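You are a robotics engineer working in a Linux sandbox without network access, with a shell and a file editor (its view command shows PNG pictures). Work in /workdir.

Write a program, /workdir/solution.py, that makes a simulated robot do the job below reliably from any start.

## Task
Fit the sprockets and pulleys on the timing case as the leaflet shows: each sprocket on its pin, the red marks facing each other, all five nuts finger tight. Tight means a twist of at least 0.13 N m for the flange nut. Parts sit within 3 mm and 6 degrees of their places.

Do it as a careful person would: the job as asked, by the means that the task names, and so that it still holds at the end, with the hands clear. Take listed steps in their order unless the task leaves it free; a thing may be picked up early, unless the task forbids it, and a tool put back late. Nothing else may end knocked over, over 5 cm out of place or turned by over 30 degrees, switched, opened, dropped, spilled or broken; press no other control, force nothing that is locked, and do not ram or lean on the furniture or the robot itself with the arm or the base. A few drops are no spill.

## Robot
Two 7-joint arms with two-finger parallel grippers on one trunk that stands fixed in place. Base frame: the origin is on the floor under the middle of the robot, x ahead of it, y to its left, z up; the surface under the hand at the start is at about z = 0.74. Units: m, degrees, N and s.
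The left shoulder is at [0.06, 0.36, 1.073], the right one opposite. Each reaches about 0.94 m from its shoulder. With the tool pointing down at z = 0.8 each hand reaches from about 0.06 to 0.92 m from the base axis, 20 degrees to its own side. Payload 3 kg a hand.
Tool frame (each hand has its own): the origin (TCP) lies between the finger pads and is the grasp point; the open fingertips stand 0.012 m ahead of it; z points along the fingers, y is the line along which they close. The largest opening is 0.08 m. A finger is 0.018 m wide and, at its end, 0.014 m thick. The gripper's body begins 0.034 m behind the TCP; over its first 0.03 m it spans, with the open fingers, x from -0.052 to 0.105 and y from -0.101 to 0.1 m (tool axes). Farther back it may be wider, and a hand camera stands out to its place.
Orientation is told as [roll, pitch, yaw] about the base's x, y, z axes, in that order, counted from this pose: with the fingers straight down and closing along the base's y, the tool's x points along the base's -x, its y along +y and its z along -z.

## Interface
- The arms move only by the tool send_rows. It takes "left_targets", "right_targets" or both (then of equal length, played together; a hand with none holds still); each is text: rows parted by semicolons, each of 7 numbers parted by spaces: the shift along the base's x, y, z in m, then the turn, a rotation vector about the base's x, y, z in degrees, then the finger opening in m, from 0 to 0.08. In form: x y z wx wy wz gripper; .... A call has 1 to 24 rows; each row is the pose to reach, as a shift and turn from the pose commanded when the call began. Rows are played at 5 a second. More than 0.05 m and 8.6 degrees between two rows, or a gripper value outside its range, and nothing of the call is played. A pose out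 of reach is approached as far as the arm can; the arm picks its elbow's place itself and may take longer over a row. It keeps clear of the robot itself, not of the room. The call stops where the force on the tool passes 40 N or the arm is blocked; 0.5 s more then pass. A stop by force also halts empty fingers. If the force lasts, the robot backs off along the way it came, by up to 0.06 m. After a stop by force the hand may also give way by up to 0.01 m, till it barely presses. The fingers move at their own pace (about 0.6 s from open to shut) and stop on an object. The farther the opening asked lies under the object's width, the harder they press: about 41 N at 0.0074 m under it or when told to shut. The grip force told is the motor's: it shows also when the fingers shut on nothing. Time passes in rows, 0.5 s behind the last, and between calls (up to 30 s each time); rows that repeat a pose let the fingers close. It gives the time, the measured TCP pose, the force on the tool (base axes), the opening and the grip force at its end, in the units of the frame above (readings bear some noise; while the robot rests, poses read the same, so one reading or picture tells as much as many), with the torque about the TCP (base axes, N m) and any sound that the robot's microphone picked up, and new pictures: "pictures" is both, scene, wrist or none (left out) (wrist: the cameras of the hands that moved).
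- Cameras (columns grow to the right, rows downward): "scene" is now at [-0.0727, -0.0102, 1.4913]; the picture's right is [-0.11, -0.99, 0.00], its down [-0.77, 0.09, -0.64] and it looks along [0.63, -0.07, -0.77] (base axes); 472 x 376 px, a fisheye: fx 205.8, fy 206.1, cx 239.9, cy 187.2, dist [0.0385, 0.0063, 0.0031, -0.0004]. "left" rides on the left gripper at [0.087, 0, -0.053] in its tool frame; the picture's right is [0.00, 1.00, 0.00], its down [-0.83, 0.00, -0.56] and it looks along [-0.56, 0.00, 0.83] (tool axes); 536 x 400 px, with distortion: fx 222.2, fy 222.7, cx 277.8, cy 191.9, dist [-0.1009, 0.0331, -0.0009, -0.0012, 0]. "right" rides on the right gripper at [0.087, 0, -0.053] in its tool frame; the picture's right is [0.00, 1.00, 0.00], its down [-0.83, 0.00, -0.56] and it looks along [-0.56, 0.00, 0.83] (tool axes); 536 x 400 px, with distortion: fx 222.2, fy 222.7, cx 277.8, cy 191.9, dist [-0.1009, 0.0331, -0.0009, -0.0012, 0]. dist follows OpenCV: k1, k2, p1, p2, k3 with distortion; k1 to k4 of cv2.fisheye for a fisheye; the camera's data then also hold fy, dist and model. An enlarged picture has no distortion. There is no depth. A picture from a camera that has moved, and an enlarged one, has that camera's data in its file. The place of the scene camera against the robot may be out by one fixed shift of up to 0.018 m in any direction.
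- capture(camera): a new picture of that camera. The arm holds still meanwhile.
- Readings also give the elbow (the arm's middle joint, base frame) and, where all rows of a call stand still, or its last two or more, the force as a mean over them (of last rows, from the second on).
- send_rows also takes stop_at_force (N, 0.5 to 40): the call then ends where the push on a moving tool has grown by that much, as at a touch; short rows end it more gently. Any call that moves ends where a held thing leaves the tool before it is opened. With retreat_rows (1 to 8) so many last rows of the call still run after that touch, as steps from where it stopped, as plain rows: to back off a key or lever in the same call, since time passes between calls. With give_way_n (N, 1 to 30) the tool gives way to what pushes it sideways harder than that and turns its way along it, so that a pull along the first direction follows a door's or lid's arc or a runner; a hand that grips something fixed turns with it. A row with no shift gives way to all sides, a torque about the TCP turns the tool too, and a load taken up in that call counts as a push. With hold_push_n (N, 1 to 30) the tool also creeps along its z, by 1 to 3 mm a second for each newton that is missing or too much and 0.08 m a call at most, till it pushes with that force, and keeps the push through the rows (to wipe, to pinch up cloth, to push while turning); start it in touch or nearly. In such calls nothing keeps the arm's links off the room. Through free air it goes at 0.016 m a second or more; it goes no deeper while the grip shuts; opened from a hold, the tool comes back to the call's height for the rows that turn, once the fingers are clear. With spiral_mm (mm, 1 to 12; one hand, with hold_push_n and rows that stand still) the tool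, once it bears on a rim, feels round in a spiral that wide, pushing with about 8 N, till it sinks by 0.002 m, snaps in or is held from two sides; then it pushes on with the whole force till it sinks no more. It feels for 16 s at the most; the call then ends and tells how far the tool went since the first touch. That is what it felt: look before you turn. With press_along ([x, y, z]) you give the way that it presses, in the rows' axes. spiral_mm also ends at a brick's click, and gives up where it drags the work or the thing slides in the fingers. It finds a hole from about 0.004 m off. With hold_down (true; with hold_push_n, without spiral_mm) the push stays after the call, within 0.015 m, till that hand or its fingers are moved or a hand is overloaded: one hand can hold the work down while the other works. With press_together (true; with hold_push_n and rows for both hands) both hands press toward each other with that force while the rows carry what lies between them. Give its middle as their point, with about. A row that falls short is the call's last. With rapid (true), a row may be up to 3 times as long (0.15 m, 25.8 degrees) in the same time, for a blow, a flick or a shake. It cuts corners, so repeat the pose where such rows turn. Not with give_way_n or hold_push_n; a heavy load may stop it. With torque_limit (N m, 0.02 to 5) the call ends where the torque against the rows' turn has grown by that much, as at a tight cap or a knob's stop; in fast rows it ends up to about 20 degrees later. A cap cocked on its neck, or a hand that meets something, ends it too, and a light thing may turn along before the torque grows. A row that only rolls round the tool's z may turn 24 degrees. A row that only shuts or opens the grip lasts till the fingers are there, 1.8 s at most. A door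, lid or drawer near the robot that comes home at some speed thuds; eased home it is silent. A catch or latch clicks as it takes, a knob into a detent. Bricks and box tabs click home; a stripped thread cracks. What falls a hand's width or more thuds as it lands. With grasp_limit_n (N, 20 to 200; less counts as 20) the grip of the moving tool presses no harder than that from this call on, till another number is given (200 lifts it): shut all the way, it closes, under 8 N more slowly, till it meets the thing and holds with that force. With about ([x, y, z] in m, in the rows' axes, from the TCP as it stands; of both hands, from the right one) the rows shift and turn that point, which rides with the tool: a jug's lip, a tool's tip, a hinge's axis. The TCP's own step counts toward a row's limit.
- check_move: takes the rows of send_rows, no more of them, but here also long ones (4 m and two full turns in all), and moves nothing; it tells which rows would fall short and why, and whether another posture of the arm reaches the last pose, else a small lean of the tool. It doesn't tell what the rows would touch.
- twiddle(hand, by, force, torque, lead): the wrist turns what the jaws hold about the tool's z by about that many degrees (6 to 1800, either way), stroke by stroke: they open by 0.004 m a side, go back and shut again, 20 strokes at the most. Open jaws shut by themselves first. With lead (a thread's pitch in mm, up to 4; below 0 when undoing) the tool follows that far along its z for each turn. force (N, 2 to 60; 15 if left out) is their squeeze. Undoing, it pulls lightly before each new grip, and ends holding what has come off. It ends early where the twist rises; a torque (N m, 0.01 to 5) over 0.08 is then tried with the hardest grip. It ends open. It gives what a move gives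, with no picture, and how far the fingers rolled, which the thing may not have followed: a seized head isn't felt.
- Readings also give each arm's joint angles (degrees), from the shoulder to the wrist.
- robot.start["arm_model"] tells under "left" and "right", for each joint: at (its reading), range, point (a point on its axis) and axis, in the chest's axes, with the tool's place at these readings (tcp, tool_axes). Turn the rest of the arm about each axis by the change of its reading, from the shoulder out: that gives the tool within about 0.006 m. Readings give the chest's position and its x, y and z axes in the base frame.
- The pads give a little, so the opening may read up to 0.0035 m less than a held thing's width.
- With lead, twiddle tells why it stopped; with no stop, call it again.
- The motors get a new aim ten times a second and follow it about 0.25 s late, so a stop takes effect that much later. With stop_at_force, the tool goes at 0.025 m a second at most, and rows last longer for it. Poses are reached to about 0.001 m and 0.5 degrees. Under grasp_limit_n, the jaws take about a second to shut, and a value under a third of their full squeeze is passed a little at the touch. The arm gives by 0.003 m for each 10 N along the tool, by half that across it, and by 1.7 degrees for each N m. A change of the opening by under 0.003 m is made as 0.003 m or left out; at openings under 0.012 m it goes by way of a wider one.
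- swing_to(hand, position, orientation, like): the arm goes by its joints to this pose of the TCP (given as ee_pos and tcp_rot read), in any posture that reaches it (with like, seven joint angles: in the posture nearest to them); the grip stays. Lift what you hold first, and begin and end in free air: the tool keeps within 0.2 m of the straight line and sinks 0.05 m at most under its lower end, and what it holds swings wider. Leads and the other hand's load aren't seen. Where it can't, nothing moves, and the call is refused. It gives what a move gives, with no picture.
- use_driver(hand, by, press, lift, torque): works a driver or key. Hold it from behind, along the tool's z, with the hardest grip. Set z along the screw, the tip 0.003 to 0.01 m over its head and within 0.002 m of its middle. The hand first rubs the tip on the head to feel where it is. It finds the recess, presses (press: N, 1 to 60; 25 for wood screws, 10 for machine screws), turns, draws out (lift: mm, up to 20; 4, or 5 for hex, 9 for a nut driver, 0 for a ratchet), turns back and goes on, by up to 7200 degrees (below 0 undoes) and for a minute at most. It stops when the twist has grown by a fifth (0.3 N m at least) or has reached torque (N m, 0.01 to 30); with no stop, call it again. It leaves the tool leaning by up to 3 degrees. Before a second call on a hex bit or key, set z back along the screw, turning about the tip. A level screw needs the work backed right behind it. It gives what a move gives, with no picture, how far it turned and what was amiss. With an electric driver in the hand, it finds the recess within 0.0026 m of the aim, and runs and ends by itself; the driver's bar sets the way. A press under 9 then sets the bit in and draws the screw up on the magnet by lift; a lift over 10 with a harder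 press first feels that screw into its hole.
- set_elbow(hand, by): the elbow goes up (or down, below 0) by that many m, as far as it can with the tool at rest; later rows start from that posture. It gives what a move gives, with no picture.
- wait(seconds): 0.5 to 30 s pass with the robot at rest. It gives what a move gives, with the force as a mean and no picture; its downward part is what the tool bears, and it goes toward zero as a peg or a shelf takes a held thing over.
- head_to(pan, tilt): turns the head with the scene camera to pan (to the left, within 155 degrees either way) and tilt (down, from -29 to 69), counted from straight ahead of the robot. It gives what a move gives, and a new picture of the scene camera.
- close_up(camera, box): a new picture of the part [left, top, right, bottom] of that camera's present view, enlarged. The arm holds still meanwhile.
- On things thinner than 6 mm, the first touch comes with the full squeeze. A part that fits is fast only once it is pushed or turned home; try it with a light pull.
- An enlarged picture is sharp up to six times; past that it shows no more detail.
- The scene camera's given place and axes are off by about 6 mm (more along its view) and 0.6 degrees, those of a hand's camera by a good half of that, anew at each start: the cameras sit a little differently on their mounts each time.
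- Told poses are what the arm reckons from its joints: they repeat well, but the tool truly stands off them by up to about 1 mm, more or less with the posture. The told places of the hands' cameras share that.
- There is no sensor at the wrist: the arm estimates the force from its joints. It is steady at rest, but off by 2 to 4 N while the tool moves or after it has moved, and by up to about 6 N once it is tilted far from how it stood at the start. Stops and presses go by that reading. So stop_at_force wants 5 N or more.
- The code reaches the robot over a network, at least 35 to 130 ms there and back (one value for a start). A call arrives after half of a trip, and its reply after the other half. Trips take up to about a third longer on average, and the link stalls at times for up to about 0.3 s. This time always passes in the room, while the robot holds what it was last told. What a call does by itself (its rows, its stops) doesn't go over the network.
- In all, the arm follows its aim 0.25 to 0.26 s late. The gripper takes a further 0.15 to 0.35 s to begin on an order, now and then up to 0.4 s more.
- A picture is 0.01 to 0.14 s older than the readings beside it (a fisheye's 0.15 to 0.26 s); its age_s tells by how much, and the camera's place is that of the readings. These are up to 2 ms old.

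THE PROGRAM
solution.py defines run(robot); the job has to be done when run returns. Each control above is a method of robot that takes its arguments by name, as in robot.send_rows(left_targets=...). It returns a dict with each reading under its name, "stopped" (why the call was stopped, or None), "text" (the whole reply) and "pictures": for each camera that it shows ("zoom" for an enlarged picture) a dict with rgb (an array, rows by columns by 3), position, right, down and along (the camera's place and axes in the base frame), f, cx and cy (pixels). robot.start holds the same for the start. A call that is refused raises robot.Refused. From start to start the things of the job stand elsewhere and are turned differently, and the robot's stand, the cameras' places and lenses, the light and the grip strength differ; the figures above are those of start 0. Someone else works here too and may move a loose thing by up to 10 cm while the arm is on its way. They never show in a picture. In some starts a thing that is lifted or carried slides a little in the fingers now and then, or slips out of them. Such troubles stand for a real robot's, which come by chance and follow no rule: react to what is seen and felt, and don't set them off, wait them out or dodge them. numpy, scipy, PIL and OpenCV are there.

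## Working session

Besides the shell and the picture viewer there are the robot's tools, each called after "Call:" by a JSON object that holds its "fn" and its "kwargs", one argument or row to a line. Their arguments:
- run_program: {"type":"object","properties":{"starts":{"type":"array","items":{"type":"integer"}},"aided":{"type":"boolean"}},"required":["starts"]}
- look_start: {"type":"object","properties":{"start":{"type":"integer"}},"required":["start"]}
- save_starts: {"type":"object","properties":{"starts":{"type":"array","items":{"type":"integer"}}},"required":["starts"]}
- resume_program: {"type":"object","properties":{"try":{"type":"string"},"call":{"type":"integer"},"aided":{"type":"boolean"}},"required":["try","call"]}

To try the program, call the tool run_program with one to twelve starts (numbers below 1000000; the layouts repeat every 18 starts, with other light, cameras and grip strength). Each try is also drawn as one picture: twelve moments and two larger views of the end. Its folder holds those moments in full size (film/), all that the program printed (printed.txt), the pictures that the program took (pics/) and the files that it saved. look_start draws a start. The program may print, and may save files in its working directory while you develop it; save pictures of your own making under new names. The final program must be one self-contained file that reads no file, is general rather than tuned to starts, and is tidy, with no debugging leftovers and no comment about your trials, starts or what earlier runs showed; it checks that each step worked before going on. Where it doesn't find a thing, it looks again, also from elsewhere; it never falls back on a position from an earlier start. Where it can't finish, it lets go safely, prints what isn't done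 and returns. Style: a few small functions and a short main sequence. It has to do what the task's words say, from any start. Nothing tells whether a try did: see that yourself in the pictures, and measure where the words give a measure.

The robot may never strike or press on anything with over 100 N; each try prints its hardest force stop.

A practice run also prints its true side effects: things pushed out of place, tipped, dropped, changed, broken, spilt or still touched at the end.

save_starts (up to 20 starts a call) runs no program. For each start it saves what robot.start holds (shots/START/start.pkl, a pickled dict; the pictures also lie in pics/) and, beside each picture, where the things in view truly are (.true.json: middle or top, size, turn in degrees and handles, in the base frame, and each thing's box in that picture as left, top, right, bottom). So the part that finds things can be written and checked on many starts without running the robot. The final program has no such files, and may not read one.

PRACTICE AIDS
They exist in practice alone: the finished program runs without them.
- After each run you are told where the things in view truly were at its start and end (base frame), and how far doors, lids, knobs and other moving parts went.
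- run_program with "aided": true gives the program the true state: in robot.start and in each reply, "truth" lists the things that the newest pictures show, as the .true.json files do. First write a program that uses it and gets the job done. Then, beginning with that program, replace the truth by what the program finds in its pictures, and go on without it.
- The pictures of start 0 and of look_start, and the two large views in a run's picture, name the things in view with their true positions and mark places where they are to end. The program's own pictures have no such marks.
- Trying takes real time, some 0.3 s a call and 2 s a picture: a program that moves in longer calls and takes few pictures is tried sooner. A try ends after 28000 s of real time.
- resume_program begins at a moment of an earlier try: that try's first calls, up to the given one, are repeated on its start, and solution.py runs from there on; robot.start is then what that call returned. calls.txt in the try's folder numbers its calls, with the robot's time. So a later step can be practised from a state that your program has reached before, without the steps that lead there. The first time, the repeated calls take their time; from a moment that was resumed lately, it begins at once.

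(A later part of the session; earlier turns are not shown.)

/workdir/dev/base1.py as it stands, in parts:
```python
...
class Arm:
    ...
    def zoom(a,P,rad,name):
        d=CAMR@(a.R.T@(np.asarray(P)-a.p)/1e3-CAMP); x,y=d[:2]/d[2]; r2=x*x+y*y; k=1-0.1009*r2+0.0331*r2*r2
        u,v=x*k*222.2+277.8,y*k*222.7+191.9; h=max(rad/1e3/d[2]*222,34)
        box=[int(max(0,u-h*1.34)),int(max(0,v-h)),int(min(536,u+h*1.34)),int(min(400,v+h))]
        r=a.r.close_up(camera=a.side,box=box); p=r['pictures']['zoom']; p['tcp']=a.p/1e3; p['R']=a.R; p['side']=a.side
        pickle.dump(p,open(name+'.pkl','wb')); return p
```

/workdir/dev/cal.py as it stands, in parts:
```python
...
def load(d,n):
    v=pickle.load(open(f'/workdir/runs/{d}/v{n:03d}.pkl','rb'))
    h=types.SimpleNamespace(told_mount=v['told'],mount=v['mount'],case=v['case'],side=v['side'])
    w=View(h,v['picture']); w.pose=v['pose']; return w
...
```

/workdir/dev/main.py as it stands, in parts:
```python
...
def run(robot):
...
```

Call:
{"fn": "run_program", "kwargs": {
  "starts": [100,101,102,103,104,105,106,107,108,109,110,111]
}}

```text
start 100: the program ran to its end; ended at 1706 s after 628 calls; force stops 1, the hardest at 40 N; side effects: none; picture: runs/030_start100/film.png
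truly, at the start (base frame, m): drive pin middle [0.806, 0.434, 0.752], turned 31.0 degrees; cam sprocket middle [0.475, 0.218, 0.755], turned -60.0 degrees; sprocket washer middle [0.725, 0.487, 0.756], turned -68.0 degrees; drive pin middle [0.555, 0.35, 0.752], turned -111.0 degrees; cam sprocket middle [0.66, 0.324, 0.755], turned -83.0 degrees; sprocket washer middle [0.746, 0.435, 0.756], turned -68.0 degrees; crank sprocket middle [0.526, -0.22, 0.753], turned 108.0 degrees; belt guide middle [0.744, -0.279, 0.756], turned -122.0 degrees; idler pulley middle [0.46, -0.023, 0.753], turned -143.0 degrees; tensioner pulley middle [0.639, -0.462, 0.753], turned -77.0 degrees; flange nut middle [0.785, 0.02, 0.746], turned 40.0 degrees; flange nut middle [0.453, -0.234, 0.746], turned 127.0 degrees; flange nut middle [0.53, -0.025, 0.746], turned -168.0 degrees; flange nut middle [0.611, -0.202, 0.746], turned 81.0 degrees; flange nut middle [0.739, -0.145, 0.746], turned 21.0 degrees; pin rack middle [0.6, 0.445, 0.748], turned -90.0 degrees
truly, at the end (base frame, m): drive pin middle [0.619, 0.163, 0.768], turned -151.0 degrees; cam sprocket middle [0.603, 0.163, 0.783], turned 1.0 degrees; sprocket washer middle [0.603, 0.163, 0.8], turned -35.0 degrees; drive pin middle [0.701, 0.163, 0.768], turned -110.0 degrees; cam sprocket middle [0.717, 0.163, 0.783], turned -178.0 degrees; sprocket washer middle [0.717, 0.163, 0.8], turned -44.0 degrees; crank sprocket middle [0.66, -0.062, 0.781], turned -89.0 degrees; belt guide middle [0.66, -0.062, 0.796], turned -105.0 degrees; idler pulley middle [0.726, 0.033, 0.781], turned -153.0 degrees; tensioner pulley middle [0.594, 0.046, 0.781], turned -27.0 degrees; flange nut middle [0.603, 0.163, 0.809], turned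 -10.0 degrees; flange nut middle [0.726, 0.033, 0.801], turned 120.0 degrees; flange nut middle [0.717, 0.163, 0.809], turned 113.0 degrees; flange nut middle [0.594, 0.046, 0.801], turned 70.0 degrees; flange nut middle [0.66, -0.062, 0.804], turned 41.0 degrees; pin rack middle [0.6, 0.445, 0.748], turned -90.0 degrees
sprocket washer at the near cam stud: the left hand was stopped: stopped in row 8 (left hand): the held thing left the tool; the commanded pose is now the measured one
flange nut at the far cam stud: the left hand was stopped: stopped in row 4 (left hand): the held thing left the tool; the commanded pose is now the measured one

start 101: the program ran to its end; ended at 1600 s after 587 calls; force stops 0; side effects: none; picture: runs/030_start101/film.png
truly, at the start (base frame, m): drive pin middle [0.658, 0.36, 0.752], turned -158.0 degrees; cam sprocket middle [0.357, 0.282, 0.755], turned -58.0 degrees; sprocket washer middle [0.668, 0.508, 0.756], turned -69.0 degrees; drive pin middle [0.751, 0.254, 0.752], turned 175.0 degrees; cam sprocket middle [0.577, 0.314, 0.755], turned -97.0 degrees; sprocket washer middle [0.687, 0.456, 0.756], turned -69.0 degrees; crank sprocket middle [0.529, -0.063, 0.753], turned 20.0 degrees; belt guide middle [0.715, -0.25, 0.756], turned -102.0 degrees; idler pulley middle [0.62, -0.226, 0.753], turned -111.0 degrees; tensioner pulley middle [0.383, -0.133, 0.753], turned -155.0 degrees; flange nut middle [0.41, -0.029, 0.746], turned -169.0 degrees; flange nut middle [0.546, -0.284, 0.746], turned 89.0 degrees; flange nut middle [0.748, -0.349, 0.746], turned -127.0 degrees; flange nut middle [0.651, -0.145, 0.746], turned 7.0 degrees; flange nut middle [0.908, -0.189, 0.746], turned -133.0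 degrees; guide rest middle [0.715, -0.25, 0.747], turned -102.0 degrees
truly, at the end (base frame, m): drive pin middle [0.569, 0.163, 0.768], turned 21.0 degrees; cam sprocket middle [0.553, 0.163, 0.783], turned 3.0 degrees; sprocket washer middle [0.553, 0.162, 0.8], turned -97.0 degrees; drive pin middle [0.651, 0.163, 0.768], turned 173.0 degrees; cam sprocket middle [0.667, 0.163, 0.783], turned -178.0 degrees; sprocket washer middle [0.667, 0.163, 0.8], turned -50.0 degrees; crank sprocket middle [0.61, -0.062, 0.781], turned -88.0 degrees; belt guide middle [0.611, -0.062, 0.796], turned -82.0 degrees; idler pulley middle [0.676, 0.033, 0.781], turned -92.0 degrees; tensioner pulley middle [0.544, 0.046, 0.781], turned -155.0 degrees; flange nut middle [0.61, -0.062, 0.804], turned 100.0 degrees; flange nut middle [0.676, 0.033, 0.801], turned -120.0 degrees; flange nut middle [0.667, 0.163, 0.809], turned -10.0 degrees; flange nut middle [0.544, 0.046, 0.801], turned -170.0 degrees; pin rack middle [0.55, 0.445, 0.748], turned -90.0 degrees
flange nut at the tensioner stud: the fingers did not get hold of it

start 102: the program ran to its end; ended at 1874 s after 671 calls; force stops 0; side effects: none; picture: runs/030_start102/film.png
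truly, at the start (base frame, m): drive pin middle [0.549, 0.345, 0.752], turned -27.0 degrees; cam sprocket middle [0.484, 0.127, 0.755], turned -122.0 degrees; sprocket washer middle [0.774, 0.192, 0.756], turned -90.0 degrees; drive pin middle [0.901, 0.263, 0.752], turned 128.0 degrees; cam sprocket middle [0.66, 0.127, 0.755], turned -88.0 degrees; sprocket washer middle [0.773, 0.136, 0.756], turned -90.0 degrees; crank sprocket middle [0.578, -0.33, 0.753], turned 133.0 degrees; belt guide middle [0.784, -0.491, 0.756], turned -106.0 degrees; idler pulley middle [0.498, -0.224, 0.753], turned -53.0 degrees; tensioner pulley middle [0.92, -0.421, 0.753], turned 47.0 degrees; flange nut middle [0.723, -0.363, 0.746], turned 180.0 degrees; flange nut middle [0.699, -0.308, 0.746], turned 87.0 degrees; flange nut middle [0.768, -0.377, 0.746], turned -32.0 degrees; flange nut middle [0.7, -0.595, 0.746], turned 87.0 degrees; flange nut middle [0.595, -0.426, 0.746], turned -152.0 degrees; pin rack middle [0.6, 0.245, 0.748], turned -90.0 degrees
truly, at the end (base frame, m): drive pin middle [0.619, -0.037, 0.768], turned 147.0 degrees; cam sprocket middle [0.603, -0.037, 0.783], turned 0.0 degrees; sprocket washer middle [0.603, -0.037, 0.8], turned -110.0 degrees; drive pin middle [0.701, -0.037, 0.768], turned 61.0 degrees; cam sprocket middle [0.717, -0.037, 0.783], turned 179.0 degrees; sprocket washer middle [0.717, -0.037, 0.8], turned -91.0 degrees; crank sprocket middle [0.66, -0.262, 0.781], turned -90.0 degrees; belt guide middle [0.66, -0.262, 0.796], turned -86.0 degrees; idler pulley middle [0.726, -0.167, 0.781], turned -57.0 degrees; tensioner pulley middle [0.594, -0.154, 0.781], turned 67.0 degrees; flange nut middle [0.603, -0.037, 0.809], turned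 -136.0 degrees; flange nut middle [0.717, -0.037, 0.809], turned 135.0 degrees; flange nut middle [0.594, -0.154, 0.801], turned -130.0 degrees; flange nut middle [0.726, -0.167, 0.801], turned 99.0 degrees; flange nut middle [0.66, -0.262, 0.804], turned -157.0 degrees
flange nut at the crank stud: the right hand was stopped: stopped in row 6 (right hand): the held thing left the tool; the commanded pose is now the measured one
flange nut at the tensioner stud: the fingers met something on the way down
flange nut at the tensioner stud: the fingers met something on the way down

start 103: the program ran to its end; ended at 1706 s after 609 calls; force stops 0; side effects: none; picture: runs/030_start103/film.png
truly, at the start (base frame, m): drive pin middle [0.528, 0.113, 0.752], turned 74.0 degrees; cam sprocket middle [0.428, 0.239, 0.755], turned -163.0 degrees; sprocket washer middle [0.681, 0.402, 0.756], turned -87.0 degrees; drive pin middle [0.555, 0.268, 0.752], turned 180.0 degrees; cam sprocket middle [0.806, 0.421, 0.755], turned 119.0 degrees; sprocket washer middle [0.684, 0.346, 0.756], turned -87.0 degrees; crank sprocket middle [0.618, -0.118, 0.753], turned 67.0 degrees; belt guide middle [0.779, -0.284, 0.756], turned -91.0 degrees; idler pulley middle [0.698, -0.406, 0.753], turned 107.0 degrees; tensioner pulley middle [0.436, -0.243, 0.753], turned 84.0 degrees; flange nut middle [0.868, -0.176, 0.746], turned 90.0 degrees; flange nut middle [0.488, -0.025, 0.746], turned -81.0 degrees; flange nut middle [0.665, -0.179, 0.746], turned 105.0 degrees; flange nut middle [0.649, -0.275, 0.746], turned 49.0 degrees; flange nut middle [0.789, -0.17, 0.746], turned -32.0 degrees; washer rest middle [0.682, 0.374, 0.747], turned -87.0 degrees
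truly, at the end (base frame, m): drive pin middle [0.619, 0.163, 0.768], turned -79.0 degrees; cam sprocket middle [0.603, 0.163, 0.783], turned 0.0 degrees; sprocket washer middle [0.603, 0.163, 0.8], turned -107.0 degrees; drive pin middle [0.701, 0.163, 0.768], turned -167.0 degrees; cam sprocket middle [0.717, 0.163, 0.783], turned -179.0 degrees; sprocket washer middle [0.716, 0.163, 0.8], turned -57.0 degrees; crank sprocket middle [0.66, -0.062, 0.781], turned -91.0 degrees; belt guide middle [0.66, -0.062, 0.796], turned -74.0 degrees; idler pulley middle [0.726, 0.033, 0.781], turned 147.0 degrees; tensioner pulley middle [0.594, 0.046, 0.781], turned 98.0 degrees; flange nut middle [0.726, 0.033, 0.801], turned 59.0 degrees; flange nut middle [0.717, 0.163, 0.809], turned -126.0 degrees; flange nut middle [0.603, 0.163, 0.809], turned 64.0 degrees; flange nut middle [0.594, 0.046, 0.801], turned 70.0 degrees; flange nut middle [0.66, -0.062, 0.804], turned -75.0 degrees; pin rack middle [0.6, 0.445, 0.748], turned -90.0 degrees
cam sprocket at the far cam stud: the fingers met something on the way down

start 104: the program ran to its end; ended at 1550 s after 542 calls; force stops 0; side effects: none; picture: runs/030_start104/film.png
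truly, at the start (base frame, m): drive pin middle [0.583, 0.292, 0.752], turned -11.0 degrees; cam sprocket middle [0.428, 0.187, 0.755], turned 151.0 degrees; sprocket washer middle [0.79, 0.488, 0.756], turned -104.0 degrees; drive pin middle [0.548, 0.363, 0.752], turned 60.0 degrees; cam sprocket middle [0.72, 0.277, 0.755], turned 38.0 degrees; sprocket washer middle [0.776, 0.434, 0.756], turned -104.0 degrees; crank sprocket middle [0.535, -0.408, 0.753], turned -177.0 degrees; belt guide middle [0.833, -0.286, 0.756], turned -101.0 degrees; idler pulley middle [0.694, -0.444, 0.753], turned -13.0 degrees; tensioner pulley middle [0.74, -0.138, 0.753], turned -34.0 degrees; flange nut middle [0.628, -0.276, 0.746], turned 99.0 degrees; flange nut middle [0.75, -0.219, 0.746], turned -4.0 degrees; flange nut middle [0.515, -0.32, 0.746], turned 114.0 degrees; flange nut middle [0.589, -0.086, 0.746], turned -106.0 degrees; flange nut middle [0.729, -0.285, 0.746], turned -37.0 degrees; pin rack middle [0.6, 0.445, 0.748], turned -90.0 degrees
truly, at the end (base frame, m): drive pin middle [0.701, 0.163, 0.768], turned -1.0 degrees; cam sprocket middle [0.603, 0.163, 0.783], turned -1.0 degrees; sprocket washer middle [0.603, 0.162, 0.8], turned -133.0 degrees; drive pin middle [0.619, 0.163, 0.768], turned -119.0 degrees; cam sprocket middle [0.717, 0.163, 0.783], turned 178.0 degrees; sprocket washer middle [0.717, 0.163, 0.8], turned -174.0 degrees; crank sprocket middle [0.66, -0.062, 0.781], turned -87.0 degrees; belt guide middle [0.66, -0.061, 0.796], turned -93.0 degrees; idler pulley middle [0.726, 0.033, 0.781], turned 27.0 degrees; tensioner pulley middle [0.594, 0.046, 0.781], turned 6.0 degrees; flange nut middle [0.66, -0.062, 0.804], turned 101.0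 degrees; flange nut middle [0.603, 0.163, 0.809], turned -10.0 degrees; flange nut middle [0.726, 0.033, 0.801], turned 120.0 degrees; flange nut middle [0.717, 0.163, 0.809], turned -10.0 degrees; flange nut middle [0.594, 0.046, 0.801], turned 10.0 degrees; pin rack middle [0.6, 0.445, 0.748], turned -90.0 degrees

start 105: the program ran to its end; ended at 1597 s after 592 calls; force stops 0; side effects: none; picture: runs/030_start105/film.png
truly, at the start (base frame, m): drive pin middle [0.616, 0.441, 0.752], turned 96.0 degrees; cam sprocket middle [0.497, 0.219, 0.755], turned 163.0 degrees; sprocket washer middle [0.674, 0.39, 0.756], turned -85.0 degrees; drive pin middle [0.807, 0.09, 0.752], turned -28.0 degrees; cam sprocket middle [0.798, 0.263, 0.755], turned -94.0 degrees; sprocket washer middle [0.679, 0.334, 0.756], turned -85.0 degrees; crank sprocket middle [0.773, -0.284, 0.753], turned -93.0 degrees; belt guide middle [0.882, -0.381, 0.756], turned -122.0 degrees; idler pulley middle [0.565, -0.26, 0.753], turned 73.0 degrees; tensioner pulley middle [0.655, -0.505, 0.753], turned 173.0 degrees; flange nut middle [0.609, -0.187, 0.746], turned 147.0 degrees; flange nut middle [0.71, -0.433, 0.746], turned -113.0 degrees; flange nut middle [0.656, -0.392, 0.746], turned -14.0 degrees; flange nut middle [0.497, -0.146, 0.746], turned 101.0 degrees; flange nut middle [0.611, -0.36, 0.746], turned 129.0 degrees; pin rack middle [0.6, 0.345, 0.748], turned -90.0 degrees
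truly, at the end (base frame, m): drive pin middle [0.619, 0.063, 0.768], turned -84.0 degrees; cam sprocket middle [0.603, 0.063, 0.783], turned 0.0 degrees; sprocket washer middle [0.602, 0.063, 0.8], turned -115.0 degrees; drive pin middle [0.701, 0.063, 0.768], turned -9.0 degrees; cam sprocket middle [0.717, 0.063, 0.783], turned -178.0 degrees; sprocket washer middle [0.717, 0.064, 0.8], turned -66.0 degrees; crank sprocket middle [0.66, -0.162, 0.781], turned -88.0 degrees; belt guide middle [0.661, -0.162, 0.796], turned -104.0 degrees; idler pulley middle [0.726, -0.067, 0.781], turned 77.0 degrees; tensioner pulley middle [0.594, -0.054, 0.781], turned -147.0 degrees; flange nut middle [0.717, 0.063, 0.809], turned -117.0 degrees; flange nut middle [0.726, -0.067, 0.801], turned -70.0 degrees; flange nut middle [0.594, -0.054, 0.801], turned 0.0 degrees; flange nut middle [0.603, 0.063, 0.809], turned 109.0 degrees; flange nut middle [0.66, -0.162, 0.804], turned 150.0 degrees
idler pulley at the idler stud: the fingers did not get hold of it

start 106: the program ran to its end; ended at 1851 s after 670 calls; force stops 1, the hardest at 40 N; side effects: none; picture: runs/030_start106/film.png
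truly, at the start (base frame, m): drive pin middle [0.69, 0.276, 0.752], turned -86.0 degrees; cam sprocket middle [0.477, 0.299, 0.755], turned 118.0 degrees; sprocket washer middle [0.688, 0.516, 0.756], turned -103.0 degrees; drive pin middle [0.445, 0.438, 0.752], turned -21.0 degrees; cam sprocket middle [0.789, 0.378, 0.755], turned -5.0 degrees; sprocket washer middle [0.676, 0.461, 0.756], turned -103.0 degrees; crank sprocket middle [0.497, -0.209, 0.753], turned -163.0 degrees; belt guide middle [0.753, -0.185, 0.756], turned -63.0 degrees; idler pulley middle [0.766, -0.063, 0.753], turned -103.0 degrees; tensioner pulley middle [0.471, -0.038, 0.753], turned -3.0 degrees; flange nut middle [0.554, -0.103, 0.746], turned -171.0 degrees; flange nut middle [0.813, -0.416, 0.746], turned 145.0 degrees; flange nut middle [0.749, -0.315, 0.746], turned -106.0 degrees; flange nut middle [0.654, -0.203, 0.746], turned -75.0 degrees; flange nut middle [0.675, -0.403, 0.746], turned 44.0 degrees; pin rack middle [0.6, 0.445, 0.748], turned -90.0 degrees
truly, at the end (base frame, m): drive pin middle [0.701, 0.163, 0.768], turned -78.0 degrees; cam sprocket middle [0.603, 0.163, 0.783], turned -1.0 degrees; sprocket washer middle [0.603, 0.163, 0.8], turned -133.0 degrees; drive pin middle [0.619, 0.163, 0.768], turned 147.0 degrees; cam sprocket middle [0.717, 0.163, 0.783], turned -180.0 degrees; sprocket washer middle [0.717, 0.164, 0.8], turned -141.0 degrees; crank sprocket middle [0.66, -0.062, 0.781], turned -88.0 degrees; belt guide middle [0.66, -0.061, 0.796], turned -53.0 degrees; idler pulley middle [0.726, 0.033, 0.781], turned -43.0 degrees; tensioner pulley middle [0.594, 0.046, 0.781], turned -3.0 degrees; flange nut middle [0.717, 0.163, 0.809],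 turned 174.0 degrees; flange nut middle [0.726, 0.033, 0.801], turned 60.0 degrees; flange nut middle [0.66, -0.062, 0.804], turned -77.0 degrees; flange nut middle [0.603, 0.163, 0.809], turned -66.0 degrees; flange nut middle [0.594, 0.046, 0.801], turned 70.0 degrees; pin rack middle [0.6, 0.445, 0.748], turned -90.0 degrees
sprocket washer at the far cam stud: the left hand was stopped: stopped in row 6 (left hand): the held thing left the tool; the commanded pose is now the measured one
flange nut at the near cam stud: the right hand was stopped: stopped in row 1 (right hand): the held thing left the tool; the commanded pose is now the measured one

start 107: the program ran to its end; ended at 2310 s after 886 calls; force stops 0; side effects: none; picture: runs/030_start107/film.png
truly, at the start (base frame, m): drive pin middle [0.612, 0.426, 0.752], turned -122.0 degrees; cam sprocket middle [0.473, 0.224, 0.755], turned 90.0 degrees; sprocket washer middle [0.745, 0.414, 0.756], turned -96.0 degrees; drive pin middle [0.74, 0.533, 0.752], turned -93.0 degrees; cam sprocket middle [0.7, 0.227, 0.755], turned -56.0 degrees; sprocket washer middle [0.739, 0.359, 0.756], turned -96.0 degrees; crank sprocket middle [0.631, -0.221, 0.753], turned -13.0 degrees; belt guide middle [0.729, -0.386, 0.756], turned -95.0 degrees; idler pulley middle [0.543, -0.353, 0.753], turned 67.0 degrees; tensioner pulley middle [0.912, -0.291, 0.753], turned -59.0 degrees; flange nut middle [0.689, -0.158, 0.746], turned 175.0 degrees; flange nut middle [0.492, -0.091, 0.746], turned -162.0 degrees; flange nut middle [0.724, -0.494, 0.746], turned 120.0 degrees; flange nut middle [0.731, 0.002, 0.746], turned 77.0 degrees; flange nut middle [0.61, -0.312, 0.746], turned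 -86.0 degrees; guide rest middle [0.729, -0.386, 0.747], turned -95.0 degrees
truly, at the end (base frame, m): drive pin middle [0.651, 0.113, 0.768], turned -128.0 degrees; cam sprocket middle [0.553, 0.113, 0.783], turned -2.0 degrees; sprocket washer middle [0.553, 0.113, 0.8], turned -133.0 degrees; drive pin middle [0.569, 0.113, 0.768], turned -96.0 degrees; cam sprocket middle [0.667, 0.113, 0.783], turned -177.0 degrees; sprocket washer middle [0.666, 0.113, 0.8], turned -166.0 degrees; crank sprocket middle [0.61, -0.112, 0.781], turned -87.0 degrees; belt guide middle [0.61, -0.112, 0.796], turned -84.0 degrees; idler pulley middle [0.676, -0.017, 0.781], turned 100.0 degrees; tensioner pulley middle [0.544, -0.004, 0.781], turned -8.0 degrees; flange nut middle [0.667, 0.113, 0.809], turned 45.0 degrees; flange nut middle [0.553, 0.113, 0.809], turned 95.0 degrees; flange nut middle [0.676, -0.017, 0.801], turned -180.0 degrees; flange nut middle [0.61, -0.112, 0.804], turned 88.0 degrees; flange nut middle [0.544, -0.004, 0.801], turned -50.0 degrees; pin rack middle [0.55, 0.395, 0.748], turned -90.0 degrees
drive pin at the far cam stud: the left hand was stopped: stopped in row 3 (left hand): the held thing left the tool; the commanded pose is now the measured one
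drive pin at the near cam stud: the left hand was stopped: stopped in row 3 (left hand): the held thing left the tool; the commanded pose is now the measured one
drive pin at the near cam stud: the right hand was stopped: stopped in row 15 (right hand): the held thing left the tool; the commanded pose is now the measured one
cam sprocket at the near cam stud: the fingers met something on the way down
sprocket washer at the near cam stud: the left hand was stopped: stopped in row 5 (left hand): the held thing left the tool; the commanded pose is now the measured one
flange nut at the crank stud: the right hand was stopped: stopped in row 4 (right hand): the held thing left the tool; the commanded pose is now the measured one

start 108: the program ran to its end; ended at 1531 s after 548 calls; force stops 0; side effects: none; picture: runs/030_start108/film.png
truly, at the start (base frame, m): drive pin middle [0.781, 0.14, 0.752], turned 49.0 degrees; cam sprocket middle [0.53, 0.13, 0.755], turned -122.0 degrees; sprocket washer middle [0.718, 0.338, 0.756], turned -86.0 degrees; drive pin middle [0.671, 0.192, 0.752], turned -4.0 degrees; cam sprocket middle [0.846, 0.302, 0.755], turned 172.0 degrees; sprocket washer middle [0.722, 0.283, 0.756], turned -86.0 degrees; crank sprocket middle [0.7, -0.605, 0.753], turned -149.0 degrees; belt guide middle [0.936, -0.398, 0.756], turned -80.0 degrees; idler pulley middle [0.565, -0.293, 0.753], turned 177.0 degrees; tensioner pulley middle [0.812, -0.184, 0.753], turned -157.0 degrees; flange nut middle [0.746, -0.351, 0.746], turned 149.0 degrees; flange nut middle [0.649, -0.434, 0.746], turned -80.0 degrees; flange nut middle [0.765, -0.528, 0.746], turned -156.0 degrees; flange nut middle [0.843, -0.382, 0.746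], turned 30.0 degrees; flange nut middle [0.637, -0.347, 0.746], turned -135.0 degrees; pin rack middle [0.65, 0.295, 0.748], turned -90.0 degrees
truly, at the end (base frame, m): drive pin middle [0.751, 0.013, 0.768], turned 59.0 degrees; cam sprocket middle [0.767, 0.013, 0.783], turned -179.0 degrees; sprocket washer middle [0.653, 0.014, 0.8], turned -113.0 degrees; drive pin middle [0.669, 0.013, 0.768], turned -168.0 degrees; cam sprocket middle [0.653, 0.013, 0.783], turned 0.0 degrees; sprocket washer middle [0.767, 0.014, 0.8], turned -67.0 degrees; crank sprocket middle [0.71, -0.212, 0.781], turned -90.0 degrees; belt guide middle [0.71, -0.212, 0.796], turned -132.0 degrees; idler pulley middle [0.776, -0.117, 0.781], turned -173.0 degrees; tensioner pulley middle [0.644, -0.104, 0.781], turned -97.0 degrees; flange nut middle [0.767, 0.013, 0.809], turned 156.0 degrees; flange nut middle [0.644, -0.104, 0.801], turned -71.0 degrees; flange nut middle [0.776, -0.117, 0.801], turned -130.0 degrees; flange nut middle [0.71, -0.212, 0.804], turned 18.0 degrees; flange nut middle [0.653, 0.013, 0.809], turned -142.0 degrees

start 109: the program ran to its end; ended at 1541 s after 546 calls; force stops 0; side effects: none; picture: runs/030_start109/film.png
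truly, at the start (base frame, m): drive pin middle [0.62, 0.517, 0.752], turned 141.0 degrees; cam sprocket middle [0.44, 0.337, 0.755], turned -178.0 degrees; sprocket washer middle [0.642, 0.384, 0.756], turned -67.0 degrees; drive pin middle [0.732, 0.048, 0.752], turned 96.0 degrees; cam sprocket middle [0.672, 0.198, 0.755], turned 90.0 degrees; sprocket washer middle [0.664, 0.333, 0.756], turned -67.0 degrees; crank sprocket middle [0.449, -0.454, 0.753], turned 7.0 degrees; belt guide middle [0.681, -0.448, 0.756], turned -124.0 degrees; idler pulley middle [0.581, -0.349, 0.753], turned -89.0 degrees; tensioner pulley middle [0.386, -0.036, 0.753], turned -54.0 degrees; flange nut middle [0.718, -0.565, 0.746], turned 177.0 degrees; flange nut middle [0.694, -0.146, 0.746], turned -64.0 degrees; flange nut middle [0.772, -0.302, 0.746], turned -5.0 degrees; flange nut middle [0.653, -0.264, 0.746], turned -2.0 degrees; flange nut middle [0.462, -0.079, 0.746], turned -55.0 degrees; pin rack middle [0.55, 0.345, 0.748], turned -90.0 degrees
truly, at the end (base frame, m): drive pin middle [0.569, 0.063, 0.768], turned -52.0 degrees; cam sprocket middle [0.553, 0.063, 0.783], turned 2.0 degrees; sprocket washer middle [0.553, 0.062, 0.8], turned -97.0 degrees; drive pin middle [0.651, 0.063, 0.768], turned 106.0 degrees; cam sprocket middle [0.667, 0.063, 0.783], turned 179.0 degrees; sprocket washer middle [0.667, 0.062, 0.8], turned -57.0 degrees; crank sprocket middle [0.61, -0.162, 0.781], turned -88.0 degrees; belt guide middle [0.61, -0.162, 0.796], turned -94.0 degrees; idler pulley middle [0.676, -0.067, 0.781], turned -70.0 degrees; tensioner pulley middle [0.544, -0.054, 0.781], turned -44.0 degrees; flange nut middle [0.676, -0.067, 0.801], turned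 -129.0 degrees; flange nut middle [0.667, 0.063, 0.809], turned -19.0 degrees; flange nut middle [0.544, -0.054, 0.801], turned 120.0 degrees; flange nut middle [0.61, -0.162, 0.804], turned 33.0 degrees; flange nut middle [0.553, 0.063, 0.809], turned -68.0 degrees; pin rack middle [0.55, 0.345, 0.748], turned -90.0 degrees

start 110: the program ran to its end; ended at 1943 s after 718 calls; force stops 0; side effects: none; picture: runs/030_start110/film.png
truly, at the start (base frame, m): drive pin middle [0.761, 0.415, 0.752], turned -161.0 degrees; cam sprocket middle [0.45, 0.204, 0.755], turned 24.0 degrees; sprocket washer middle [0.627, 0.44, 0.756], turned -84.0 degrees; drive pin middle [0.71, 0.371, 0.752], turned -98.0 degrees; cam sprocket middle [0.68, 0.278, 0.755], turned -110.0 degrees; sprocket washer middle [0.633, 0.385, 0.756], turned -84.0 degrees; crank sprocket middle [0.737, -0.5, 0.753], turned 104.0 degrees; belt guide middle [0.767, -0.37, 0.756], turned -114.0 degrees; idler pulley middle [0.673, -0.152, 0.753], turned -54.0 degrees; tensioner pulley middle [0.599, -0.281, 0.753], turned 79.0 degrees; flange nut middle [0.453, 0.076, 0.746], turned -116.0 degrees; flange nut middle [0.441, -0.42, 0.746], turned 34.0 degrees; flange nut middle [0.392, -0.04, 0.746], turned -128.0 degrees; flange nut middle [0.84, -0.211, 0.746], turned 97.0 degrees; flange nut middle [0.537, -0.465, 0.746], turned -146.0 degrees; pin rack middle [0.55, 0.395, 0.748], turned -90.0 degrees
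truly, at the end (base frame, m): drive pin middle [0.569, 0.113, 0.768], turned 12.0 degrees; cam sprocket middle [0.553, 0.113, 0.783], turned 2.0 degrees; sprocket washer middle [0.553, 0.112, 0.8], turned -123.0 degrees; drive pin middle [0.651, 0.113, 0.768], turned -102.0 degrees; cam sprocket middle [0.667, 0.113, 0.783], turned -179.0 degrees; sprocket washer middle [0.667, 0.113, 0.8], turned -55.0 degrees; crank sprocket middle [0.61, -0.112, 0.781], turned -92.0 degrees; belt guide middle [0.61, -0.111, 0.796], turned -94.0 degrees; idler pulley middle [0.676, -0.017, 0.781], turned -14.0 degrees; tensioner pulley middle [0.544, -0.004, 0.781], turned 102.0 degrees; flange nut middle [0.553, 0.113, 0.809], turned -70.0 degrees; flange nut middle [0.544, -0.004, 0.801], turned 59.0 degrees; flange nut middle [0.667, 0.113, 0.809], turned -132.0 degrees; flange nut middle [0.61, -0.112, 0.804], turned 19.0 degrees; flange nut middle [0.676, -0.017, 0.801], turned -143.0 degrees; pin rack middle [0.55, 0.395, 0.748], turned -90.0 degrees
flange nut at the far cam stud: the left hand was stopped: stopped in row 6 (left hand): the held thing left the tool; the commanded pose is now the measured one
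flange nut at the far cam stud: the left hand was stopped: stopped in row 16 (left hand): the held thing left the tool; the commanded pose is now the measured one
flange nut at the far cam stud: the left hand does not reach

start 111: the program ran to its end; ended at 1638 s after 581 calls; force stops 0; side effects: none; picture: runs/030_start111/film.png
truly, at the start (base frame, m): cam sprocket middle [0.471, 0.382, 0.755], turned 91.0 degrees; sprocket washer middle [0.642, 0.523, 0.756], turned -96.0 degrees; drive pin middle [0.807, 0.419, 0.752], turned 94.0 degrees; cam sprocket middle [0.642, 0.353, 0.755], turned -90.0 degrees; sprocket washer middle [0.636, 0.467, 0.756], turned -96.0 degrees; crank sprocket middle [0.593, -0.225, 0.753], turned 157.0 degrees; belt guide middle [0.782, -0.233, 0.756], turned -84.0 degrees; idler pulley middle [0.7, -0.004, 0.753], turned -51.0 degrees; tensioner pulley middle [0.418, 0.07, 0.753], turned -148.0 degrees; flange nut middle [0.589, -0.109, 0.746], turned -22.0 degrees; flange nut middle [0.448, -0.097, 0.746], turned 149.0 degrees; flange nut middle [0.514, -0.292, 0.746], turned -103.0 degrees; flange nut middle [0.486, 0.023, 0.746], turned -17.0 degrees; flange nut middle [0.706, -0.168, 0.746], turned -67.0 degrees; guide rest middle [0.782, -0.233, 0.747], turned -84.0 degrees; washer rest middle [0.639, 0.495, 0.747], turned -96.0 degrees
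truly, at the end (base frame, m): cam sprocket middle [0.553, 0.213, 0.783], turned -1.0 degrees; sprocket washer middle [0.554, 0.213, 0.8], turned -126.0 degrees; drive pin middle [0.569, 0.213, 0.768], turned -121.0 degrees; cam sprocket middle [0.667, 0.213, 0.783], turned -179.0 degrees; sprocket washer middle [0.667, 0.213, 0.8], turned -156.0 degrees; crank sprocket middle [0.61, -0.012, 0.781], turned -92.0 degrees; belt guide middle [0.609, -0.012, 0.796], turned -64.0 degrees; idler pulley middle [0.676, 0.083, 0.781], turned -51.0 degrees; tensioner pulley middle [0.544, 0.096, 0.781], turned -153.0 degrees; flange nut middle [0.553, 0.213, 0.809], turned -57.0 degrees; flange nut middle [0.544, 0.096, 0.801], turned 180.0 degrees; flange nut middle [0.676, 0.083, 0.801], turned -59.0 degrees; flange nut middle [0.667, 0.213, 0.809], turned -57.0 degrees; flange nut middle [0.61, -0.012, 0.804], turned -77.0 degrees; pin rack middle [0.55, 0.495, 0.748], turned -90.0 degrees
drive pin at the far cam stud: it is not where it was seen
```

```bash
cd /workdir/runs/030_start101; ls; ls pics | head -5; ls pics | wc -l; grep -n "twiddle" calls.txt | head -8 | cut -c1-300; tail -3 calls.txt | cut -c1-300; cat pics/$(ls pics | grep json | tail -1) | head -30
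```

```text
calls.txt
film
film.png
pics
printed.txt
solution.py
000_left.json
000_left.png
000_right.json
000_right.png
000_scene.json
158
243:243 439.1 s twiddle
262:262 508.2 s twiddle
281:281 583.2 s twiddle
306:306 672.8 s twiddle
324:324 738.9 s twiddle
343:343 813.2 s twiddle
367:367 897.8 s twiddle
385:385 964.1 s twiddle
585 1595.1 s send_rows
586 1595.2 s close_up
587 1600.3 s send_rows
{"position": [0.593, 0.0137, 0.9187], "right": [-0.2534, 0.9674, -0.0012], "down": [0.8016, 0.2106, 0.5596], "along": [0.5416, 0.1408, -0.8288], "f": 817.6, "cx": 264.9, "cy": 182.0, "age_s": 0.042}
```

```bash
cd /workdir/dev; ls ../runs/030_start101/pics | grep png | tail -22 | tr '\n' ' '; cat > seats.py <<'E'
# the program's last close look at each stud/pin hole, from a plain run
import sys,glob,json,cv2,numpy as np
def last(run,x,y,z,before=10**9):
    best=None
    for f in sorted(glob.glob('/workdir/runs/%s/pics/*zoom.json'%run)):
        c=json.load(open(f)); d=np.array([x,y,z])/1e3-c['position']; w=d@c['along']
        u,v=c['f']*(d@c['right'])/w+c['cx'],c['f']*(d@c['down'])/w+c['cy']
        if c['f']>500 and 150<w*1e3<230 and abs(u-268)<60 and abs(v-200)<60 or c['f']>500 and 110<w*1e3<=150 and abs(u-268)<60 and abs(v-200)<60: best=f
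    if best is None: return np.zeros((300,402,3),'u1')
    im=cv2.resize(cv2.imread(best[:-4]+'png')[::-1,::-1],(402,300)); cv2.putText(im,run[9:]+' '+best.split('/')[-1][:3],(5,22),0,.7,(0,255,255),2); return im
rows=[]
for a in sys.argv[1:]:
    run,x,y,*what=a.split(':'); x=float(x); y=float(y)
    P=[(x+41,y,768),(x-41,y,768),(0,0,0),(0,0,0),(0,0,0)] if what else [(x+57,y,809),(x-57,y,809),(x,y-225,804),(x-66,y-117,801),(x+66,y-130,801)]
    rows.append(np.hstack([last(run,*p) for p in P]))
cv2.imwrite('/workdir/pics/t.png',np.vstack(rows))
E
python3 seats.py 030_start101:610:163 030_start111:610:213 030_start111:610:213:pins 030_start107:610:113
```

```text
334_zoom.png 341_zoom.png 396_zoom.png 398_zoom.png 405_zoom.png 466_zoom.png 468_zoom.png 478_zoom.png 480_zoom.png 483_zoom.png 485_zoom.png 488_zoom.png 490_zoom.png 492_zoom.png 494_zoom.png 497_zoom.png 510_zoom.png 520_zoom.png 577_zoom.png 579_zoom.png 588_zoom.png 641_zoom.png 
```

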